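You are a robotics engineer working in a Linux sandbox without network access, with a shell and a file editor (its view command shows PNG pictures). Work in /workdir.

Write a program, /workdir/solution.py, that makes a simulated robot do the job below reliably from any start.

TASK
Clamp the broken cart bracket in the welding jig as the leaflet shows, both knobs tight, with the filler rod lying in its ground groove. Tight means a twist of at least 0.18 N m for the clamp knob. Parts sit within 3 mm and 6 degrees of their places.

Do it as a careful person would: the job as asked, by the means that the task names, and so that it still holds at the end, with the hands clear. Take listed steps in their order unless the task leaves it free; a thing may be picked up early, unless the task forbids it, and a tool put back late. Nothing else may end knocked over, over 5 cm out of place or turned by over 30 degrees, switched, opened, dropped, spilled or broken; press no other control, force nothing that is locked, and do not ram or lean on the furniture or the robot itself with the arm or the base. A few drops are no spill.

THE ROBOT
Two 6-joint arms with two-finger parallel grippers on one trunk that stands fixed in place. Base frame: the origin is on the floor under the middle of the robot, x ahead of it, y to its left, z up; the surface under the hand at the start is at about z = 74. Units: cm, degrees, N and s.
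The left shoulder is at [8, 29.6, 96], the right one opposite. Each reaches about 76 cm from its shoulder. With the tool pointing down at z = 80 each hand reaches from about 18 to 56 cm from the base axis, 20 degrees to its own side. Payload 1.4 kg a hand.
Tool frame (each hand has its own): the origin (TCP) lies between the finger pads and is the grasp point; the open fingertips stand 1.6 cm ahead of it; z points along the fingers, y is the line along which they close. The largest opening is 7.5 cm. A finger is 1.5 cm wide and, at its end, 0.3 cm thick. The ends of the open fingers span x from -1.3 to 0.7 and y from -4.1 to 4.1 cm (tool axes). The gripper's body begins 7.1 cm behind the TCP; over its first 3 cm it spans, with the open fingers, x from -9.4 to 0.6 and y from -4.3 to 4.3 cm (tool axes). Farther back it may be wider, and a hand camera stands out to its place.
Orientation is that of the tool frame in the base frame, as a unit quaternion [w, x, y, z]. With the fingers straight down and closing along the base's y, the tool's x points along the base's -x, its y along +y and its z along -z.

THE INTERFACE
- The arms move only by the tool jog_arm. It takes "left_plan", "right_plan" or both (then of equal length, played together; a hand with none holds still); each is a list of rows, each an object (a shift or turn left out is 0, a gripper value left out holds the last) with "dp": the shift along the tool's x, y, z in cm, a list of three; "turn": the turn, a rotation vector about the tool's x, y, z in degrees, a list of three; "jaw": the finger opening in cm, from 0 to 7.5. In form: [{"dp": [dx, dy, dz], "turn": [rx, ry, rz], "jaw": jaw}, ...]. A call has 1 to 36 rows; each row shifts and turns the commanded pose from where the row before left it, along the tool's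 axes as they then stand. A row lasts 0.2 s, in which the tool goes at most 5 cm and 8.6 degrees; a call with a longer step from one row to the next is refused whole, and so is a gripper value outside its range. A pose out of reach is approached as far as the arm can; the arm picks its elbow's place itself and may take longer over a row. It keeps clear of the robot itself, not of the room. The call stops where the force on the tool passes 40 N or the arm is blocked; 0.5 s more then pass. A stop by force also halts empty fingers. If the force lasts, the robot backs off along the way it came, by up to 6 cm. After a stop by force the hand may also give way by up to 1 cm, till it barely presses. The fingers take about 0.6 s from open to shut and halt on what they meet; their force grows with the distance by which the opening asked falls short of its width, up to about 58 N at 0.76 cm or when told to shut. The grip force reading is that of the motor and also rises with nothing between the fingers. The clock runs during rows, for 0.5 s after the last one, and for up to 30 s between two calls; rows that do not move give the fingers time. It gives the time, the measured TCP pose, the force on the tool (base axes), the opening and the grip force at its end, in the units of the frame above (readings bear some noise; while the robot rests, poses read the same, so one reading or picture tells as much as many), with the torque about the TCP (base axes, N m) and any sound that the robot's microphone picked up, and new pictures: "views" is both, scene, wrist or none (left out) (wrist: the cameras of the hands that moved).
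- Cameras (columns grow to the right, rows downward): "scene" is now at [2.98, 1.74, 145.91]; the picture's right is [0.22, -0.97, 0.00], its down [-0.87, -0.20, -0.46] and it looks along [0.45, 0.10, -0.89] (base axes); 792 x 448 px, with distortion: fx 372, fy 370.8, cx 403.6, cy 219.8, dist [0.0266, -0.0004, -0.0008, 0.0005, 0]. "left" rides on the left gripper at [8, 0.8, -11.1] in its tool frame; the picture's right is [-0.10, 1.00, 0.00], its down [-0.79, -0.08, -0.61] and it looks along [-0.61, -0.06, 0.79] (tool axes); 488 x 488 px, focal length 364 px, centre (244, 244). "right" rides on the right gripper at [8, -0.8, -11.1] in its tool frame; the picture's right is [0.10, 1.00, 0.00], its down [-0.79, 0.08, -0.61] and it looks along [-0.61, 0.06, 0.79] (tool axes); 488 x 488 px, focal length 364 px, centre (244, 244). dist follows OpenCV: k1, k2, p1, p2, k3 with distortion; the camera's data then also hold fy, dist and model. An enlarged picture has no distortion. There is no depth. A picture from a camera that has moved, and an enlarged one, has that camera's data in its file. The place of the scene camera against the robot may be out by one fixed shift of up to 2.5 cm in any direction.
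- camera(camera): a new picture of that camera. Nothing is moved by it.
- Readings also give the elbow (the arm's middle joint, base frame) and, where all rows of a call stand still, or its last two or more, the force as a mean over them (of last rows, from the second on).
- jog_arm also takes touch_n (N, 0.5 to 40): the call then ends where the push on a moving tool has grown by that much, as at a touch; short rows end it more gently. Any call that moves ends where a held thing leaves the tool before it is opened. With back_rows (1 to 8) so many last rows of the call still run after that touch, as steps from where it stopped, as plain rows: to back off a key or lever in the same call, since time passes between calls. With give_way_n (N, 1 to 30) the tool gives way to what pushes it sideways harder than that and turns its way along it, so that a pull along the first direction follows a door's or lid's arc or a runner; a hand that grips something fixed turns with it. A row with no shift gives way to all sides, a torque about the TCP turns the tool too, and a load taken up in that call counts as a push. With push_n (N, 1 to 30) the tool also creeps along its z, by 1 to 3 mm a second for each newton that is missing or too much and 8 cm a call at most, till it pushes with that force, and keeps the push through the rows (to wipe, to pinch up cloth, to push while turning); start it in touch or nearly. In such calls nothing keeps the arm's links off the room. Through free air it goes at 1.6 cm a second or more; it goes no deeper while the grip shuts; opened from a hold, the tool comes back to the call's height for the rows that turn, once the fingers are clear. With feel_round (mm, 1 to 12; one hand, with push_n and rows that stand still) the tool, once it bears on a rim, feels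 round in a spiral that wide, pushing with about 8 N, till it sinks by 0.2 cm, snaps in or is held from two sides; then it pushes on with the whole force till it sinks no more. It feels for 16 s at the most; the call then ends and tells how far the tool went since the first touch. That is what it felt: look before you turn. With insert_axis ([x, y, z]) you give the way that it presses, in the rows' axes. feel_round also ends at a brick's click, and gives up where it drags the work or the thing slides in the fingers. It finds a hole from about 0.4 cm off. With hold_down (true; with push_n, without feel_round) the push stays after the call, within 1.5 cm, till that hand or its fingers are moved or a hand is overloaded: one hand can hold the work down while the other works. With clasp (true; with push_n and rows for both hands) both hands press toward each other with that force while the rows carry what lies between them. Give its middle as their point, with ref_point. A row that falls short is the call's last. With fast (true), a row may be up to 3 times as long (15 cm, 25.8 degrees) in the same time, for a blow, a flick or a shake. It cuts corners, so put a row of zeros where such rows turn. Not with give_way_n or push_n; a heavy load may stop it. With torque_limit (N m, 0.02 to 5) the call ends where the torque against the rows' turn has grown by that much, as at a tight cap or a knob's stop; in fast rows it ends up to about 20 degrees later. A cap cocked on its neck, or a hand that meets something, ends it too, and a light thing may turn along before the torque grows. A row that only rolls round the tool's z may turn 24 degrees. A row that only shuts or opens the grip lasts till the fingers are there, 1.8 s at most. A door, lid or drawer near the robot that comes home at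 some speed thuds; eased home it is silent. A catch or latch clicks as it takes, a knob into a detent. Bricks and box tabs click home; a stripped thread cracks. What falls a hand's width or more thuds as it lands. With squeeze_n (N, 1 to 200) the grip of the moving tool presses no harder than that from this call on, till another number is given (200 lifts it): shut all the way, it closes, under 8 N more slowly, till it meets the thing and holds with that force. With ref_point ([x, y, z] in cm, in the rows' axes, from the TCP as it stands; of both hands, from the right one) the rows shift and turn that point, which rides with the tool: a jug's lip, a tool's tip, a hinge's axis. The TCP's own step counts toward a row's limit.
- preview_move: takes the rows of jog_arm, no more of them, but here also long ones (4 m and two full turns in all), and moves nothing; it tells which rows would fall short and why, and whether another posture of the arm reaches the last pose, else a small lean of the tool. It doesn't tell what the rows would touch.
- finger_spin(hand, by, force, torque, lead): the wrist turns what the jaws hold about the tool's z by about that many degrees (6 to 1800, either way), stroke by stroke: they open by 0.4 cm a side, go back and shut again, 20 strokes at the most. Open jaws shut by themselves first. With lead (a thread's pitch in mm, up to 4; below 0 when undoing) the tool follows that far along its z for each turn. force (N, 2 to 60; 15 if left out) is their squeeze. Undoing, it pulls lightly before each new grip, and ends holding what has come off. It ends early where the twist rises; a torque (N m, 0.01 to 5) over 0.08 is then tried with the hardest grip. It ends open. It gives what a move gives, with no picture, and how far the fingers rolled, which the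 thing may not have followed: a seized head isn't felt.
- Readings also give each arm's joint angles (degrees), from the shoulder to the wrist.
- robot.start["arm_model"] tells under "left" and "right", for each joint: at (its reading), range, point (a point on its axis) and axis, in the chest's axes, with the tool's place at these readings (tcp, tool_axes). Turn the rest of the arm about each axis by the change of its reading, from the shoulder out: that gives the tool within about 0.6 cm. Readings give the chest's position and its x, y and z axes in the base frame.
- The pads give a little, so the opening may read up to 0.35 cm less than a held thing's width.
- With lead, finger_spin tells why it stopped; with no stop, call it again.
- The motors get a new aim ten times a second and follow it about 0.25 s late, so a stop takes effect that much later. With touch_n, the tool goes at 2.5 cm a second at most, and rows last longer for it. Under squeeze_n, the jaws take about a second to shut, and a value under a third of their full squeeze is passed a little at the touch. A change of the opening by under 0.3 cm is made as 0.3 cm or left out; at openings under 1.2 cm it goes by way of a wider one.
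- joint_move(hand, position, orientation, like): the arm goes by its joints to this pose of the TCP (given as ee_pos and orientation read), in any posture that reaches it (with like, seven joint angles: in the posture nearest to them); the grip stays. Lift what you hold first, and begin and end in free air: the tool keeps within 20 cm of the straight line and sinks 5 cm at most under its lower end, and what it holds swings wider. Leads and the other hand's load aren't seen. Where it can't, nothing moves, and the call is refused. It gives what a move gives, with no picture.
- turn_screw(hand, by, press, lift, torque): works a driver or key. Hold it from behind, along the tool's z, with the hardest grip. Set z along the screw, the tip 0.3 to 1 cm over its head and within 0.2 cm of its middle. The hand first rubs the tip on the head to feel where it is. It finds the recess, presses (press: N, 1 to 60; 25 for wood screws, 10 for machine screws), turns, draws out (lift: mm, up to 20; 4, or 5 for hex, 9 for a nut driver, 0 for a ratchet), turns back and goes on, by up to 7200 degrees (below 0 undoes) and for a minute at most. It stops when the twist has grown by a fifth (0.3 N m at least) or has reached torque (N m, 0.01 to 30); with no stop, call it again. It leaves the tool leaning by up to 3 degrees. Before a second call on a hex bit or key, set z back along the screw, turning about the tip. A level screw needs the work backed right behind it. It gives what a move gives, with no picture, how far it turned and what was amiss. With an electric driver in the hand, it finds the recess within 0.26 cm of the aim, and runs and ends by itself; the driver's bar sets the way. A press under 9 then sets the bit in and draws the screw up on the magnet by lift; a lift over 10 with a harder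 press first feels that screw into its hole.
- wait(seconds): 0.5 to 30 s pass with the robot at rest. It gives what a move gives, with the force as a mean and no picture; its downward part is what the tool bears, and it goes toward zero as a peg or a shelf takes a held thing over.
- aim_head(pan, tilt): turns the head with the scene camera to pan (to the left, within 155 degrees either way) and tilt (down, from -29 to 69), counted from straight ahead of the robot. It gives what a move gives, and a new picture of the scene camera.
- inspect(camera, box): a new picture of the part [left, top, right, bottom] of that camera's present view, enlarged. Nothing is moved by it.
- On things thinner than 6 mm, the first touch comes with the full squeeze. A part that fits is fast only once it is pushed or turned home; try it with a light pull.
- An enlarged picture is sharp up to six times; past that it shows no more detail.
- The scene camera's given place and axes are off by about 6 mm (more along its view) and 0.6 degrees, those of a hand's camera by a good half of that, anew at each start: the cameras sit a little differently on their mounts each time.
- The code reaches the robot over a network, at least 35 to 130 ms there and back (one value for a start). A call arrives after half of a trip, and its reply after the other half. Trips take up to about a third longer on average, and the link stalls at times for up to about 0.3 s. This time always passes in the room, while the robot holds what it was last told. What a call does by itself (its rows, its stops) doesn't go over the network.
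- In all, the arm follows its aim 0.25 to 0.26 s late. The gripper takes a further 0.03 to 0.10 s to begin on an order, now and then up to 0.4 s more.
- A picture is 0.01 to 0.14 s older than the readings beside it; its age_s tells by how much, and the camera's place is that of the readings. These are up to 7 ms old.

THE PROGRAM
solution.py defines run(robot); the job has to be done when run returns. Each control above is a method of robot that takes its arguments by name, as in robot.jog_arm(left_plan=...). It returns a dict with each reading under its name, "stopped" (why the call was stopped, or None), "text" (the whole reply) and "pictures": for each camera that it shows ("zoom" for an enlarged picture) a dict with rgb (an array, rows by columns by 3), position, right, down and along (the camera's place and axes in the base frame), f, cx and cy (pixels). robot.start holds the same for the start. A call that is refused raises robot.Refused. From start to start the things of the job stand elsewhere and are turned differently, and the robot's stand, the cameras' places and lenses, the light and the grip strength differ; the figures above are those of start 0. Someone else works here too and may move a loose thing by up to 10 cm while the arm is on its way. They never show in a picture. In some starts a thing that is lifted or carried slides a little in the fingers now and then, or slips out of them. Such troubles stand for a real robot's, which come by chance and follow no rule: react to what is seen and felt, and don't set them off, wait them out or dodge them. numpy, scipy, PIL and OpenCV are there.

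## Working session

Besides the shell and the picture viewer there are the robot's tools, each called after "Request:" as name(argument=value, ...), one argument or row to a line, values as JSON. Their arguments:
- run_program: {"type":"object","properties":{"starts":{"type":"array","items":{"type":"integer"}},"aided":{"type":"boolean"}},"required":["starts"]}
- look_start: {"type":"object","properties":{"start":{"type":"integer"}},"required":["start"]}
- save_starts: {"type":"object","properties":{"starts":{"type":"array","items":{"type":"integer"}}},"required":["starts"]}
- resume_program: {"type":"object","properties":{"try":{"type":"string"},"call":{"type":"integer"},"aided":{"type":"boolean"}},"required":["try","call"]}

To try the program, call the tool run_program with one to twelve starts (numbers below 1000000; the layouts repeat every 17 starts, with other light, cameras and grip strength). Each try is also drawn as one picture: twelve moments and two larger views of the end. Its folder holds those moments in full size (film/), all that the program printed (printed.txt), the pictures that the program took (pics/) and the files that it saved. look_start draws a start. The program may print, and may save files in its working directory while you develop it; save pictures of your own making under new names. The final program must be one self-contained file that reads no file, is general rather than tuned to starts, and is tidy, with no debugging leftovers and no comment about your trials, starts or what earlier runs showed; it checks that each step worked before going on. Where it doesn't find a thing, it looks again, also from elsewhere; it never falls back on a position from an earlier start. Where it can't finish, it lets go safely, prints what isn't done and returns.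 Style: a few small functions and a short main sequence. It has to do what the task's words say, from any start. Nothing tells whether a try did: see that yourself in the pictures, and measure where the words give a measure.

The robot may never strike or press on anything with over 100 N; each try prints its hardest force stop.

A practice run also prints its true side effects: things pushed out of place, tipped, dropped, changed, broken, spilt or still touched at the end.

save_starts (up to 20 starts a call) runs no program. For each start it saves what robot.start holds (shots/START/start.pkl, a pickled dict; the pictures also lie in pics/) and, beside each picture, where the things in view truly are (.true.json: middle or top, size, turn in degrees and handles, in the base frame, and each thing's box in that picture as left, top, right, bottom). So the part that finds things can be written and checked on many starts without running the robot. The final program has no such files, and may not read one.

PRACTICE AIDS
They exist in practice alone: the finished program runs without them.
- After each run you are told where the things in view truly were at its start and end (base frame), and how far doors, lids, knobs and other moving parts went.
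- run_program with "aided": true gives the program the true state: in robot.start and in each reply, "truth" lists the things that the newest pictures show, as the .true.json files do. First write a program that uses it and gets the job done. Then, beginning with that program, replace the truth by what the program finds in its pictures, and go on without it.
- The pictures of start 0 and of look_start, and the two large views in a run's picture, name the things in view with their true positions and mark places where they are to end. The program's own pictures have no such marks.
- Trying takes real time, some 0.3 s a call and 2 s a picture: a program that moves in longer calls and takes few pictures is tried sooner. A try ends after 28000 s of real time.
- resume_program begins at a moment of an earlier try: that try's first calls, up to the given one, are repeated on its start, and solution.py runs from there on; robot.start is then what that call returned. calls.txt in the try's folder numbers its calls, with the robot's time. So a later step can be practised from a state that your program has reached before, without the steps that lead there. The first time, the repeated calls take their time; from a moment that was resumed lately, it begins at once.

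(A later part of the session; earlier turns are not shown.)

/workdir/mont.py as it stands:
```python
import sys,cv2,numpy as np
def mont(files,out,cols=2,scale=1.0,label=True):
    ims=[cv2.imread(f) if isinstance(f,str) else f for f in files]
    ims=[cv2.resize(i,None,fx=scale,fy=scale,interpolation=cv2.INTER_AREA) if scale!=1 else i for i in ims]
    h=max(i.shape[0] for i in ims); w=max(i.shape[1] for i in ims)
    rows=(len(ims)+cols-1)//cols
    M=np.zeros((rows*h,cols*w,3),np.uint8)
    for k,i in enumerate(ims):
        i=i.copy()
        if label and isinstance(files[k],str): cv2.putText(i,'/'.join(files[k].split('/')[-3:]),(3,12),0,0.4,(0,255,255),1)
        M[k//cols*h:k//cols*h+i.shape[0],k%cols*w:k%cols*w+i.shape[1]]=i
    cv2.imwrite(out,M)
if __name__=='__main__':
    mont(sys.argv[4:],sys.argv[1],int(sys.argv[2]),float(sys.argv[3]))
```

View /workdir/v/a.png

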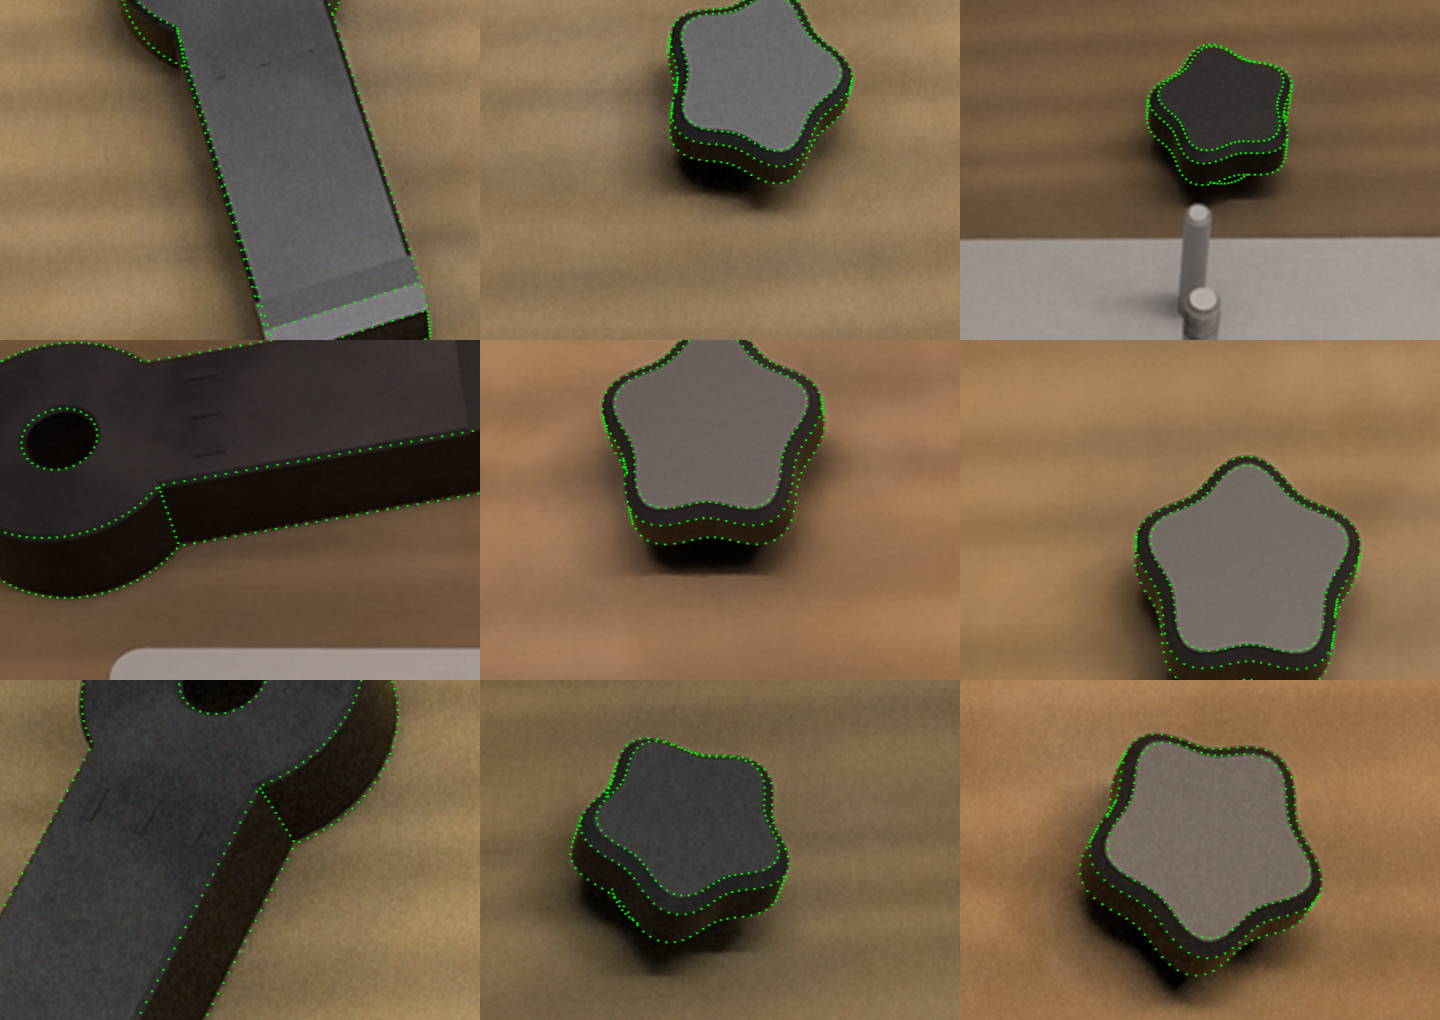

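```bash
cd /workdir; ls -la . src runs v | head -100; cat src/kin0.py
```

```text
.:
total 356
drwxr-xr-x  8 agent agent   4096 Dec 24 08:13 .
drwxr-xr-x 22 root  root    4096 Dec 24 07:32 ..
-rw-r--r--  1 agent agent 297397 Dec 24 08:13 ba.pkl
-rw-r--r--  1 agent agent   4323 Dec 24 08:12 ba.py
-rw-r--r--  1 agent agent    615 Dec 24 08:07 dev.py
-rw-r--r--  1 agent agent   5312 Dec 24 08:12 geo.py
-rw-r--r--  1 agent agent    760 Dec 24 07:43 mont.py
drwxr-xr-x  2 agent agent   4096 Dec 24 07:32 pics
drwxr-xr-x 18 agent agent   4096 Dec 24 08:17 runs
drwxr-xr-x 19 agent agent   4096 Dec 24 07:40 shots
-rw-r--r--  1 agent agent   3618 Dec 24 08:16 solution.py
drwxr-xr-x  2 agent agent   4096 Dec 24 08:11 src
drwxr-xr-x  3 agent agent   4096 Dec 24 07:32 start0
drwxr-xr-x  3 agent agent   4096 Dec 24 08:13 v

runs:
total 72
drwxr-xr-x 18 agent agent 4096 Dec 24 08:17 .
drwxr-xr-x  8 agent agent 4096 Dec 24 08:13 ..
drwxr-xr-x  4 agent agent 4096 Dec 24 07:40 002_start0
drwxr-xr-x  4 agent agent 4096 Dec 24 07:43 003_start0
drwxr-xr-x  4 agent agent 4096 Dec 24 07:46 004_start0
drwxr-xr-x  4 agent agent 4096 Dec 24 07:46 004_start13
drwxr-xr-x  4 agent agent 4096 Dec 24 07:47 005_start0
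drwxr-xr-x  4 agent agent 4096 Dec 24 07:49 006_start0
drwxr-xr-x  4 agent agent 4096 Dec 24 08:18 007_start1
drwxr-xr-x  4 agent agent 4096 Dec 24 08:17 007_start10
drwxr-xr-x  4 agent agent 4096 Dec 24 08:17 007_start14
drwxr-xr-x  4 agent agent 4096 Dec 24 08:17 007_start15
drwxr-xr-x  4 agent agent 4096 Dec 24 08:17 007_start2
drwxr-xr-x  4 agent agent 4096 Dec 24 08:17 007_start3
drwxr-xr-x  4 agent agent 4096 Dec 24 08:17 007_start5
drwxr-xr-x  4 agent agent 4096 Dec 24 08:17 007_start6
drwxr-xr-x  4 agent agent 4096 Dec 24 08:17 007_start8
drwxr-xr-x  4 agent agent 4096 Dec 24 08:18 007_start9

src:
total 20
drwxr-xr-x 2 agent agent 4096 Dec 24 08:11 .
drwxr-xr-x 8 agent agent 4096 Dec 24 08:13 ..
-rw-r--r-- 1 agent agent 2579 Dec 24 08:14 kin0.py
-rw-r--r-- 1 agent agent 7277 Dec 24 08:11 vis0.py

v:
total 7096
drwxr-xr-x 3 agent agent    4096 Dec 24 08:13 .
drwxr-xr-x 8 agent agent    4096 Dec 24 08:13 ..
-rw-r--r-- 1 agent agent 1500709 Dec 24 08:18 a.png
-rw-r--r-- 1 agent agent 2367768 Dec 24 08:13 b.png
drwxr-xr-x 2 agent agent    4096 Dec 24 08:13 ba
-rw-r--r-- 1 agent agent 1971367 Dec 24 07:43 c.png
-rw-r--r-- 1 agent agent 1404399 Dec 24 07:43 d.png
import numpy as np, cv2, pickle, time
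from scipy.spatial.transform import Rotation
SIDE = {"left": 1.0, "right": -1.0}
def rot(v): return Rotation.from_rotvec(np.radians(v)).as_matrix()
def rotvec(R): return np.degrees(Rotation.from_matrix(R).as_rotvec())
def pose(p=(0,0,0), R=None):
    T=np.eye(4); T[:3,3]=p
    if R is not None: T[:3,:3]=R
    return T
def inv(T): return pose(-T[:3,:3].T@T[:3,3], T[:3,:3].T)
DOWN=np.diag([-1.,1,-1])
def tool(p,yaw=0,tilt=0,lean=0):
    return pose(p, rot([0,0,yaw])@rot([0,-tilt,0])@rot([lean,0,0])@DOWN)
def read_pose(r,h):
    w,x,y,z=r[h+'_orientation']
    return pose(r[h+'_ee_pos'],Rotation.from_quat([x,y,z,w]).as_matrix())
def ik(h,T):
    x,z=T[:3,0],T[:3,2]
    c=T[:3,3]-16.63*z-4.4*x-[6,30*SIDE[h],96]
    a=np.arctan2(c[1],c[0]); u=np.array([np.cos(a),np.sin(a),0]); n=np.array([-u[1],u[0],0])
    yaw=np.arcsin(np.clip(z@n,-1,1)); pitch=np.arctan2(-z[2],z@u)
    r=c@u-2-7.4*np.cos(pitch); hh=c[2]+7.4*np.sin(pitch)
    d=np.hypot(r,hh); L1,L2=26.4,25.22
    if d>L1+L2: return None
    e=np.arccos((L1**2+L2**2-d*d)/(2*L1*L2)); s=np.arctan2(hh,r)+np.arccos((L1**2+d*d-L2**2)/(2*L1*d))
    q2=90-np.degrees(s); q4=np.degrees(e)-13.76
    q5=np.degrees(pitch)-(q2+90-q4)
    x0=-np.sin(pitch)*u-np.cos(pitch)*np.array([0,0,1.])
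    roll=np.degrees(np.arctan2(np.cross(x0,x)@z,x0@x))
    return np.array([-SIDE[h]*np.degrees(a),q2,0,180-q4,q5,90+SIDE[h]*np.degrees(yaw),-SIDE[h]*roll])
class Log:
    def __init__(s,robot):
        s.r=robot; s.Refused=robot.Refused; s.start=robot.start; s.log=[('start',{},s.strip(robot.start))]
    def strip(s,r):
        return {k:({c:{a:b for a,b in p.items() if a!='rgb'} for c,p in v.items()} if k=='pictures' else v) for k,v in r.items()}
    def __getattr__(s,n):
        f=getattr(s.r,n)
        def g(**k):
            r=f(**k); s.log.append((n,k,s.strip(r))); return r
        return g
    def save(s): pickle.dump(s.log,open('log.pkl','wb'))
def rows_between(A,B,step=3.0,turn=6.0):
    d=B[:3,3]-A[:3,3]; w=rotvec(A[:3,:3].T@B[:3,:3])
    n=int(max(1,np.ceil(np.linalg.norm(d)/step),np.ceil(np.linalg.norm(w)/turn)))
    return [dict(dp=((A[:3,:3]@rot(w*i/n)).T@d/n).tolist(),turn=(w/n).tolist()) for i in range(n)]
LINKS=[((6,0,96),2),((2,0,0),1),((0,0,26.4),1),((24.5,0,6),1),((7.4,0,0),2),((0,0,0),0)]
def fk(h,q):
    s=SIDE[h]; T=pose([0,30*s,0]); frames=[]
    for (off,ax),a in zip(LINKS,(-s*q[0],q[1],q[2]-90,q[3],s*(q[4]-90),-s*q[5])):
        T=T@pose(off,rot(np.eye(3)[ax]*a)); frames.append((T[:3,3],T[:3,ax]))
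    return T@pose([16.63,0,-4.4],rot([0,90,0])),frames
```

```bash
cd /workdir; cat src/vis0.py; cat geo.py; cat dev.py; cat solution.py
```

```text
from scipy.spatial import ConvexHull
def apply(T, X): return X @ T[:3, :3].T + T[:3, 3]
def unit(v): return v / np.maximum(np.linalg.norm(v, axis=-1, keepdims=True), 1e-9)

def circle(r, x=0.0, y=0.0, n=32, a0=0.0, a1=360.0, closed=True):
    a = np.radians(np.linspace(a0, a1, n, endpoint=not closed))
    return np.c_[x + r * np.cos(a), y + r * np.sin(a)]

def oblong(x0, x1, y0, y1, r=0.0):
    if r == 0:
        return np.array([[x1, y1], [x0, y1], [x0, y0], [x1, y0]], float)
    corners = [(x1 - r, y1 - r), (x0 + r, y1 - r), (x0 + r, y0 + r), (x1 - r, y0 + r)]
    return np.vstack([circle(r, x, y, 6, 90 * i, 90 * i + 90, False) for i, (x, y) in enumerate(corners)])

def level(outline, z): return np.c_[outline, np.full(len(outline), z)]

class Body:
    """A rigid thing: points along its edges (with tangent and both face normals) and convex solids that hide."""
    def __init__(self, spacing=0.2):
        self.spacing, self.rows, self.solids = spacing, [], []
        self.samples = np.zeros((0, 14))
    def edge(self, a, b, n1, n2, crease):
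        length = np.linalg.norm(b - a)
        k = int(length / self.spacing + 0.987)
        at = a + (b - a) * ((np.arange(k) + 0.5) / k)[:, None]
        self.rows.append(np.c_[at, np.tile(np.r_[(b - a) / length, n1, n2, crease, length / k], (k, 1))])
    def loft(self, *rings, foot=True, hollow=False):
        up = np.array([0, 0, 1.0])
        bands = [unit(np.cross(np.roll(a, -1, 0) - a, b - a)) * (-1 if hollow else 1) for a, b in zip(rings, rings[1:])]
        faces = [np.tile(up if hollow else -up, (len(rings[0]), 1))] + bands + [np.tile(up, (len(rings[0]), 1))]
        for k, ring in enumerate(rings):
            for i in range(len(ring)):
                if k or foot:
                    self.edge(ring[i], ring[(i + 1) % len(ring)], faces[k][i], faces[k + 1][i], 1)
                if k and not hollow:
                    n1, n2 = faces[k][i - 1], faces[k][i]
                    self.edge(rings[k - 1][i], ring[i], n1, n2, n1 @ n2 < 0.7)
        self.samples = np.vstack(self.rows)
        return self
    def rim(self, outline, z):
        ring = level(outline, z); up=np.array([0,0,1.0])
        for a, b in zip(ring, np.roll(ring, -1, 0)):
            self.edge(a, b, up, up, 1)
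        self.samples = np.vstack(self.rows)
        return self
    def solid(self, *rings):
        if not FAST: self.solids.append(np.unique(ConvexHull(np.vstack(rings)).equations.round(4), axis=0))
        return self
    def block(self, *rings, foot=True):
        return self.loft(*rings, foot=foot).solid(*rings)
FAST=False

def hidden(body, X, eye, grow):
    """Which points X (body frame) lie behind the body as seen from eye."""
    ray = eye - X
    out = np.zeros(len(X), bool)
    for planes in body.solids:
        gap, rate = X @ planes[:, :3].T + planes[:, 3] - grow, ray @ planes[:, :3].T
        t = -gap / np.where(np.abs(rate) < 1e-9, 1e-9, rate)
        out |= np.where(rate < 0, t, 0).max(1, initial=0) < np.where(rate >= 0, t, 1).min(1, initial=1)
    return out

class View:
    def __init__(self, picture):
        self.rgb = picture["rgb"]
        self.f, self.c = picture["f"], np.array([picture["cx"], picture["cy"]]) - 0.5
        R = np.array([picture["right"], picture["down"], picture["along"]]).T
        self.T = pose(picture["position"], Rotation.from_matrix(R).as_matrix())
        self.smooth = cv2.GaussianBlur(self.rgb.astype(np.float32), (0, 0), 0.7)
        self.size = np.array(self.rgb.shape[1::-1])
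    def pixel(self, X):
        C = apply(inv(self.T), X)
        return self.c + self.f * C[..., :2] / np.maximum(C[..., 2:], 1e-3)
    def sample(self, uv, image=None):
        uv = uv.astype(np.float32)
        return cv2.remap(self.smooth if image is None else image, uv[..., 0], uv[..., 1], cv2.INTER_LINEAR, borderMode=cv2.BORDER_REPLICATE)

def outline(view, body, T, others=()):
    """Visible edge points: index, place, pixel, picture normal, and pixel shift per cm of movement."""
    S = body.samples
    eye = apply(inv(T), view.T[:3, 3])
    ray = unit(eye - S[:, :3])
    f1, f2 = (ray * S[:, 6:9]).sum(1) > 0, (ray * S[:, 9:12]).sum(1) > 0
    X = apply(T, S[:, :3]); uv = view.pixel(X)
    idx = np.flatnonzero(((f1 ^ f2) | (f1 & f2 & (S[:, 12] > 0))) & (uv > 3).all(1) & (uv < view.size - 4).all(1))
    idx = idx[~hidden(body, S[idx, :3], eye, -0.03)]
    for other, To, grow in others:
        back = inv(To)
        idx = idx[~hidden(other, apply(back, X[idx]), apply(back, view.T[:3, 3]), grow)]
    X, uv = X[idx], uv[idx]
    along = (view.pixel(X + 0.01 * S[idx, 3:6] @ T[:3, :3].T) - uv) / 0.01
    normal = unit(along) @ [[0, 1], [-1, 0]]
    rate = np.stack([((view.pixel(X + d) - uv) * normal).sum(1) / 0.01 for d in 0.01 * np.eye(3)], 1)
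    return idx, X, uv, normal, rate, np.linalg.norm(along, axis=1) * S[idx, 13]

def edge_offsets(view, uv, normal, reach):
    """How far along each normal the picture's edge lies, and its contrast."""
    k = np.arange(-int(reach) - 3, int(reach) + 4)
    tangent = normal @ [[0, -1], [1, 0]]
    line = uv[:, None] + k[None, :, None] * normal[:, None]
    profile = sum(view.sample(line + s * tangent[:, None]) for s in (-1.5, 0, 1.5)) / 3
    slope = np.linalg.norm(profile[:, 2:] - profile[:, :-2], axis=2) / 1.73
    a, b, c = slope[:, :-2], slope[:, 1:-1], slope[:, 2:]
    score = np.where((b >= a) & (b > c), b, 0) * np.exp(-0.5 * (k[2:-2] / (0.6 * reach)) ** 2)
    best = score.argmax(1); row = np.arange(len(uv))
    a, b, c = a[row, best], b[row, best], c[row, best]
    return k[2:-2][best] + 0.5 * (c - a) / np.maximum(2 * b - a - c, 1e-3), np.where(score[row, best] > 0, b, 0)

def edge_maps(view):
    if not hasattr(view,'maps'):
        im = cv2.GaussianBlur(view.smooth, (0, 0), 0.8)
        gx, gy = cv2.Sobel(im, -1, 1, 0) / 4, cv2.Sobel(im, -1, 0, 1) / 4
        maps = []
        for a in np.radians(np.arange(8) * 22.5):
            across = np.linalg.norm(gx * np.cos(a) + gy * np.sin(a), axis=2)
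            along = np.linalg.norm(gy * np.cos(a) - gx * np.sin(a), axis=2)
            g = np.maximum(across - along, 0)
            maps.append(cv2.GaussianBlur((g * g / (g * g + 100)).astype(np.float32), (0, 0), 1.5))
        view.maps=maps
    return view.maps

def best_shift(view, uv, normal, weight, reach):
    maps = [np.pad(m, reach + 1, constant_values=0.15) for m in edge_maps(view)]
    bins = np.round(np.arctan2(normal[:, 1], normal[:, 0]) / np.radians(22.5)).astype(int) % 8
    total = np.zeros((2 * reach + 1,) * 2)
    for (u, v), b, w in zip(np.clip(uv,0,view.size-1).round().astype(int) + 1, bins, weight):
        total += w * maps[b][v:v + 2 * reach + 1, u:u + 2 * reach + 1]
    v, u = np.unravel_index(total.argmax(), total.shape)
    return total.max() / weight.sum(), np.array([u, v]) - reach

def draw(view, items, scale=2, others=()):
    im=cv2.resize(np.clip(view.rgb[:,:,::-1].astype(float)*(170/np.percentile(view.rgb,97)),0,255).astype(np.uint8),None,fx=scale,fy=scale,interpolation=cv2.INTER_CUBIC)
    for b,T in items:
        uv=outline(view,b,T,[(o,To,0) for o,To in items if o is not b]+list(others))[2]
        for p in (uv+0.5)*scale-0.5: cv2.circle(im,tuple((p*16).round().astype(int).tolist()),8,(0,255,0),-1,cv2.LINE_AA,4)
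    return im
G=dict(px=6.7,py=13.6,pr=0.8,pz=1.7,sx=5.45,sy=12.4,bx=-1.15,by=8.65,br=1.6,bz=2.3,bh=0.72,tx=2.1,ty=4.3,tr=0.4,tz=6.6,dx=4.8,dr=0.33,dz=6.3,kx0=-4.25,kx1=2.0,ky=1.72,kz=0.5,
 hl=6.0,hw=0.8,hh=2.8,hy=4.3,hr=0.43, ll=3.0,lw=1.6,lh=2.0,
 s0=-4.6,s1=3.1,sw=1.1,sr=0.4,sh=1.0,sa=0.0,sar=0.5,sb=2.2,sbr=0.42)
def post(r,x,y,z0,z1,c=0.1): return level(circle(r,x,y),z0),level(circle(r,x,y),z1-c),level(circle(r-c,x,y),z1)
def jig(g):
    b=Body(0.3); o=oblong(-g['px'],g['px'],-g['py'],g['py'],g['pr'])
    b.block(level(o,0),level(o,g['pz']))
    b.rim(oblong(g['kx0'],g['kx1'],-g['ky'],g['ky']),g['pz'])
    for s in(1,-1):
        o=circle(g['br'],g['bx'],s*g['by']); b.block(level(o,g['pz']),level(o,g['bz']),foot=False).rim(circle(g['bh'],g['bx'],s*g['by']),g['bz'])
        b.block(*post(g['tr'],g['tx'],s*g['ty'],g['pz'],g['tz']),foot=False)
        b.block(*post(g['dr'],g['dx'],s*g['ty'],g['pz'],g['dz']),foot=False)
    return b
def heel(g):
    o=oblong(-g['hw'],g['hw'],-g['hl'],g['hl'],0.2); b=Body().block(level(o,0),level(o,g['hh']))
    for s in(1,-1): b.rim(circle(g['hr'],0,s*g['hy']),g['hh'])
    return b
def block(g):
    o=oblong(-g['ll'],g['ll'],-g['lw'],g['lw']); return Body().block(level(o,0),level(o,g['lh']))
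def strap(g):
    o=oblong(g['s0'],g['s1'],-g['sw'],g['sw'],g['sr']); return Body().block(level(o,0),level(o,g['sh'])).rim(circle(g['sar'],g['sa']),g['sh']).rim(circle(g['sbr'],g['sb']),g['sh'])
def flat(x,y,yaw=0,z=74): return pose([x,y,z],rot([0,0,yaw]))
def twist(v,c=np.zeros(3)):
    R=Rotation.from_rotvec(v[:3]).as_matrix(); return pose(c-R@c+v[3:],R)
F=dict(zt=1.6,x0=-0.5,x1=0.55,t0=0.25,zk=-0.7,x2=0.55,t1=0.8,x3=0.6,t2=2.1,sl=0.77,yi=0.0)
def finger(g,s):
    rings=[]
    for z,xf,t in((-5,g['x3'],g['t2']),(g['zk'],g['x2'],g['t1']),(g['zt'],g['x1'],g['t0'])):
        y=sorted([s*g['yi'],s*(g['yi']+t)]); rings.append(level(oblong(g['x0']-g['sl']*(g['zt']-z),xf,*y),z))
    b=Body(0.1).loft(*rings,foot=False).solid(*rings[:2]).solid(*rings[1:]); b.samples[:,12]=0
    return b
def weights(off,con,ln,scale):
    return np.minimum(ln,3)/3*con**2/(con**2+64)/(1+(off/scale)**2)**2
def nominal(h):
    s=SIDE[h]; R=np.array([[-0.0975*s,0.9952,0],[-0.787,-0.0771*s,-0.612],[-0.609,-0.0597*s,0.7908]]).T
    return pose([8.05,0.78*s,-11.05],Rotation.from_matrix(R).as_matrix())
F={'zt': 1.644, 'x0': -0.706, 'x1': 0.554, 't0': 0.265, 'zk': -1.127, 'x2': 0.614, 't1': 0.714, 'x3': 0.6, 't2': 2.349, 'sl': 0.728, 'yi': 0.028}
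G.update(rr=2.3,rl=8.5,rw=1.5,rh=2.0,rho=0.72,rb=0.5,rbz=1.5,qa=2.4,qb=2.4,qw=2.4,qr=0.4,nr=1.65,na=0.15,nz0=1.1,nz1=2.05,nz2=2.3,nc=0.87,ns=1.0,n2=0.0,ir=0.6,ic=0.15,iz=5.4,fr=0.25,fl=3.5,s0=-4.6,s1=3.1+0.5,sb=2.7)
G['s0']=-4.1
def half(g,kind):
    w,l=g['rw'],g['rl']
    if kind=='round':
        a=np.degrees(np.arcsin(w/g['rr'])); head=circle(g['rr'],0,0,40,a-90,270-a,False); solid=circle(g['rr'])
    else:
        solid=oblong(-g['qw'],g['qw'],-g['qa'],g['qb'],g['qr']); head=np.vstack([[w,-g['qa']],solid[18:],solid[:18],[-w,-g['qa']]])
    s=1 if kind=='round' else -1
    ring=lambda l,z:level(s*np.vstack([head,[-w,-l],[w,-l]]),z)
    b=Body().loft(ring(l,0),ring(l,g['rbz']),ring(l-g['rb'],g['rh'])).rim(circle(g['rho']),g['rh'])
    S=b.samples; b.samples=S[~((abs(S[:,2]-g['rbz'])<1e-6)&((S[:,6:9]*S[:,9:12]).sum(1)>0.99))]
    sh=lambda l,z:level(s*oblong(-w,w,-l,0),z)
    return b.solid(level(s*solid,0),level(s*solid,g['rh'])).solid(sh(l,0),sh(l,g['rbz']),sh(l-g['rb'],g['rh']))
def knob(g):
    a=np.radians(np.arange(40)*9.); o=circle(1,n=40)*(g['nr']+g['na']*np.cos(5*a)+g['n2']*np.cos(10*a))[:,None]
    b=Body(0.15).loft(level(o,g['nz0']),level(o,g['nz1']),level(o*g['nc'],g['nz2']))
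    c=circle(g['nr']-g['na']); b.solid(level(c,g['nz0']),level(c,g['nz1']))
    for k in range(5):
        lobe=np.vstack([o[np.arange(8*k-3,8*k+4)],[0,0]]); b.solid(level(lobe,g['nz0']),level(lobe,g['nz1']))
    return b.block(level(circle(g['ns']),0),level(circle(g['ns']),g['nz0']))
def pin(g): return Body(0.1).block(level(circle(g['ir']-g['ic']),0),level(circle(g['ir']),g['ic']),*post(g['ir'],0,0,0,g['iz'],g['ic'])[1:])
def rod(g): return Body(0.1).block(*[level(circle(g['fr'],n=24),x)[:,[2,0,1]] for x in(-g['fl'],g['fl'])])
def pinblock(g):
    o=oblong(-2,2,-4.2,4.2); return Body().block(level(o,0),level(o,2.3))
MAKE=dict(jig=jig,heel=heel,block=block,strap=strap,round=lambda g:half(g,'round'),square=lambda g:half(g,'square'),knob=knob,pin=pin,rod=rod,pinblock=pinblock)
FING={s:finger(F,s) for s in(1,-1)}
PALM=Body().solid(level(oblong(-9.4,1.0,-7,7),-5),level(oblong(-9.4,1.0,-7,7),-11))
def hand(T,w): return [(FING[s],T@pose([0,s*w/2,0]),0.12) for s in(1,-1)]+[(PALM,T,0.2)]
NAME={'backing block':'block','heel bar':'heel','locating pin':'pin','round bracket half':'round','square bracket half':'square','clamp strap':'strap','filler rod':'rod','clamp knob':'knob','pin block':'pinblock'}
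def true_pose(t):
    k=NAME[t['name']]; T=flat(*t['centre'][:2],t['yaw']+90,t['centre'][2] if k=='rod' else t['foot_top_z'][0])
    return k,T@pose({'round':[0,3.1,0],'square':[0,-3.05,0],'strap':[-(G['s0']+G['s1'])/2,0,0]}.get(k,[0,0,0]))
def swing(view,shift):
    """rotate view so that its picture content shifts by shift px"""
    view.T=view.T@pose(R=Rotation.from_rotvec([shift[1]/view.f,-shift[0]/view.f,0]).as_matrix())
import pickle,glob,cv2,os,numpy as np
from mont import mont
np.set_printoptions(precision=2,suppress=True,linewidth=170)
def load(run,rgb=True):
    L=pickle.load(open(f'runs/{run}/log.pkl','rb'))
    files={}
    for f in sorted(glob.glob(f'runs/{run}/pics/*.png'),key=lambda f:int(os.path.basename(f).split('_')[0])):
        files.setdefault(f.split('_')[-1][:-4],[]).append(f)
    for e in L:
        if not isinstance(e[2],dict): continue
        for c,p in e[2].get('pictures',{}).items():
            p['file']=files[c].pop(0)
            if rgb: p['rgb']=cv2.imread(p['file'])[:,:,::-1].copy()
    return L
import numpy as np, cv2, pickle, time
from scipy.spatial.transform import Rotation
SIDE = {"left": 1.0, "right": -1.0}
def rot(v): return Rotation.from_rotvec(np.radians(v)).as_matrix()
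def rotvec(R): return np.degrees(Rotation.from_matrix(R).as_rotvec())
def pose(p=(0,0,0), R=None):
    T=np.eye(4); T[:3,3]=p
    if R is not None: T[:3,:3]=R
    return T
def inv(T): return pose(-T[:3,:3].T@T[:3,3], T[:3,:3].T)
DOWN=np.diag([-1.,1,-1])
def tool(p,yaw=0,tilt=0,lean=0):
    return pose(p, rot([0,0,yaw])@rot([0,-tilt,0])@rot([lean,0,0])@DOWN)
def read_pose(r,h):
    w,x,y,z=r[h+'_orientation']
    return pose(r[h+'_ee_pos'],Rotation.from_quat([x,y,z,w]).as_matrix())
def ik(h,T):
    x,z=T[:3,0],T[:3,2]
    c=T[:3,3]-16.63*z-4.4*x-[6,30*SIDE[h],96]
    a=np.arctan2(c[1],c[0]); u=np.array([np.cos(a),np.sin(a),0]); n=np.array([-u[1],u[0],0])
    yaw=np.arcsin(np.clip(z@n,-1,1)); pitch=np.arctan2(-z[2],z@u)
    r=c@u-2-7.4*np.cos(pitch); hh=c[2]+7.4*np.sin(pitch)
    d=np.hypot(r,hh); L1,L2=26.4,25.22
    if d>L1+L2: return None
    e=np.arccos((L1**2+L2**2-d*d)/(2*L1*L2)); s=np.arctan2(hh,r)+np.arccos((L1**2+d*d-L2**2)/(2*L1*d))
    q2=90-np.degrees(s); q4=np.degrees(e)-13.76
    q5=np.degrees(pitch)-(q2+90-q4)
    x0=-np.sin(pitch)*u-np.cos(pitch)*np.array([0,0,1.])
    roll=np.degrees(np.arctan2(np.cross(x0,x)@z,x0@x))
    return np.array([-SIDE[h]*np.degrees(a),q2,0,180-q4,q5,90+SIDE[h]*np.degrees(yaw),-SIDE[h]*roll])
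class Log:
    def __init__(s,robot):
        s.r=robot; s.Refused=robot.Refused; s.start=robot.start; s.log=[('start',{},s.strip(robot.start))]
    def strip(s,r):
        return {k:({c:{a:b for a,b in p.items() if a!='rgb'} for c,p in v.items()} if k=='pictures' else v) for k,v in r.items()}
    def __getattr__(s,n):
        f=getattr(s.r,n)
        def g(**k):
            r=f(**k); s.log.append((n,k,s.strip(r))); return r
        return g
    def save(s): pickle.dump(s.log,open('log.pkl','wb'))
def rows_between(A,B,step=3.0,turn=6.0):
    d=B[:3,3]-A[:3,3]; w=rotvec(A[:3,:3].T@B[:3,:3])
    n=int(max(1,np.ceil(np.linalg.norm(d)/step),np.ceil(np.linalg.norm(w)/turn)))
    return [dict(dp=((A[:3,:3]@rot(w*i/n)).T@d/n).tolist(),turn=(w/n).tolist()) for i in range(n)]
LINKS=[((6,0,96),2),((2,0,0),1),((0,0,26.4),1),((24.5,0,6),1),((7.4,0,0),2),((0,0,0),0)]
def fk(h,q):
    s=SIDE[h]; T=pose([0,30*s,0]); frames=[]
    for (off,ax),a in zip(LINKS,(-s*q[0],q[1],q[2]-90,q[3],s*(q[4]-90),-s*q[5])):
        T=T@pose(off,rot(np.eye(3)[ax]*a)); frames.append((T[:3,3],T[:3,ax]))
    return T@pose([16.63,0,-4.4],rot([0,90,0])),frames
def proj(p,X):
    d=np.array(X)-p['position']; z=d@p['along']
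    return np.array([p['cx']+p['f']*(d@p['right'])/z, p['cy']+p['f']*(d@p['down'])/z])
def run(robot):
    robot=Log(robot)
    r=robot.start
    plans={h:rows_between(read_pose(r,h),tool([22,33*SIDE[h],107],0,25)) for h in SIDE}
    n=max(len(p) for p in plans.values())
    r=robot.jog_arm(**{h+'_plan':p+[{}]*(n-len(p)) for h,p in plans.items()})
    r=robot.aim_head(pan=0,tilt=58)
    p=r['pictures']['scene']; truth=r['truth']
    P=np.array([proj(p,[x,y,74]) for x in (16,84) for y in (-52,52)])
    lo,hi=np.maximum(P.min(0),0),np.minimum(P.max(0),[792,448]); mid=(lo+hi)/2
    for a,b in ((lo[0],mid[0]+8),(mid[0]-8,hi[0])):
        for c,d in ((lo[1],mid[1]+8),(mid[1]-8,hi[1])):
            robot.inspect(camera='scene',box=[int(a),int(c),int(b),int(d)])
    for t in truth:
        if t['name'] in('clamp knob','round bracket half'):
            u,v=proj(p,t['centre']); robot.inspect(camera='scene',box=[int(u-60),int(v-34),int(u+60),int(v+34)])
    robot.save()
```

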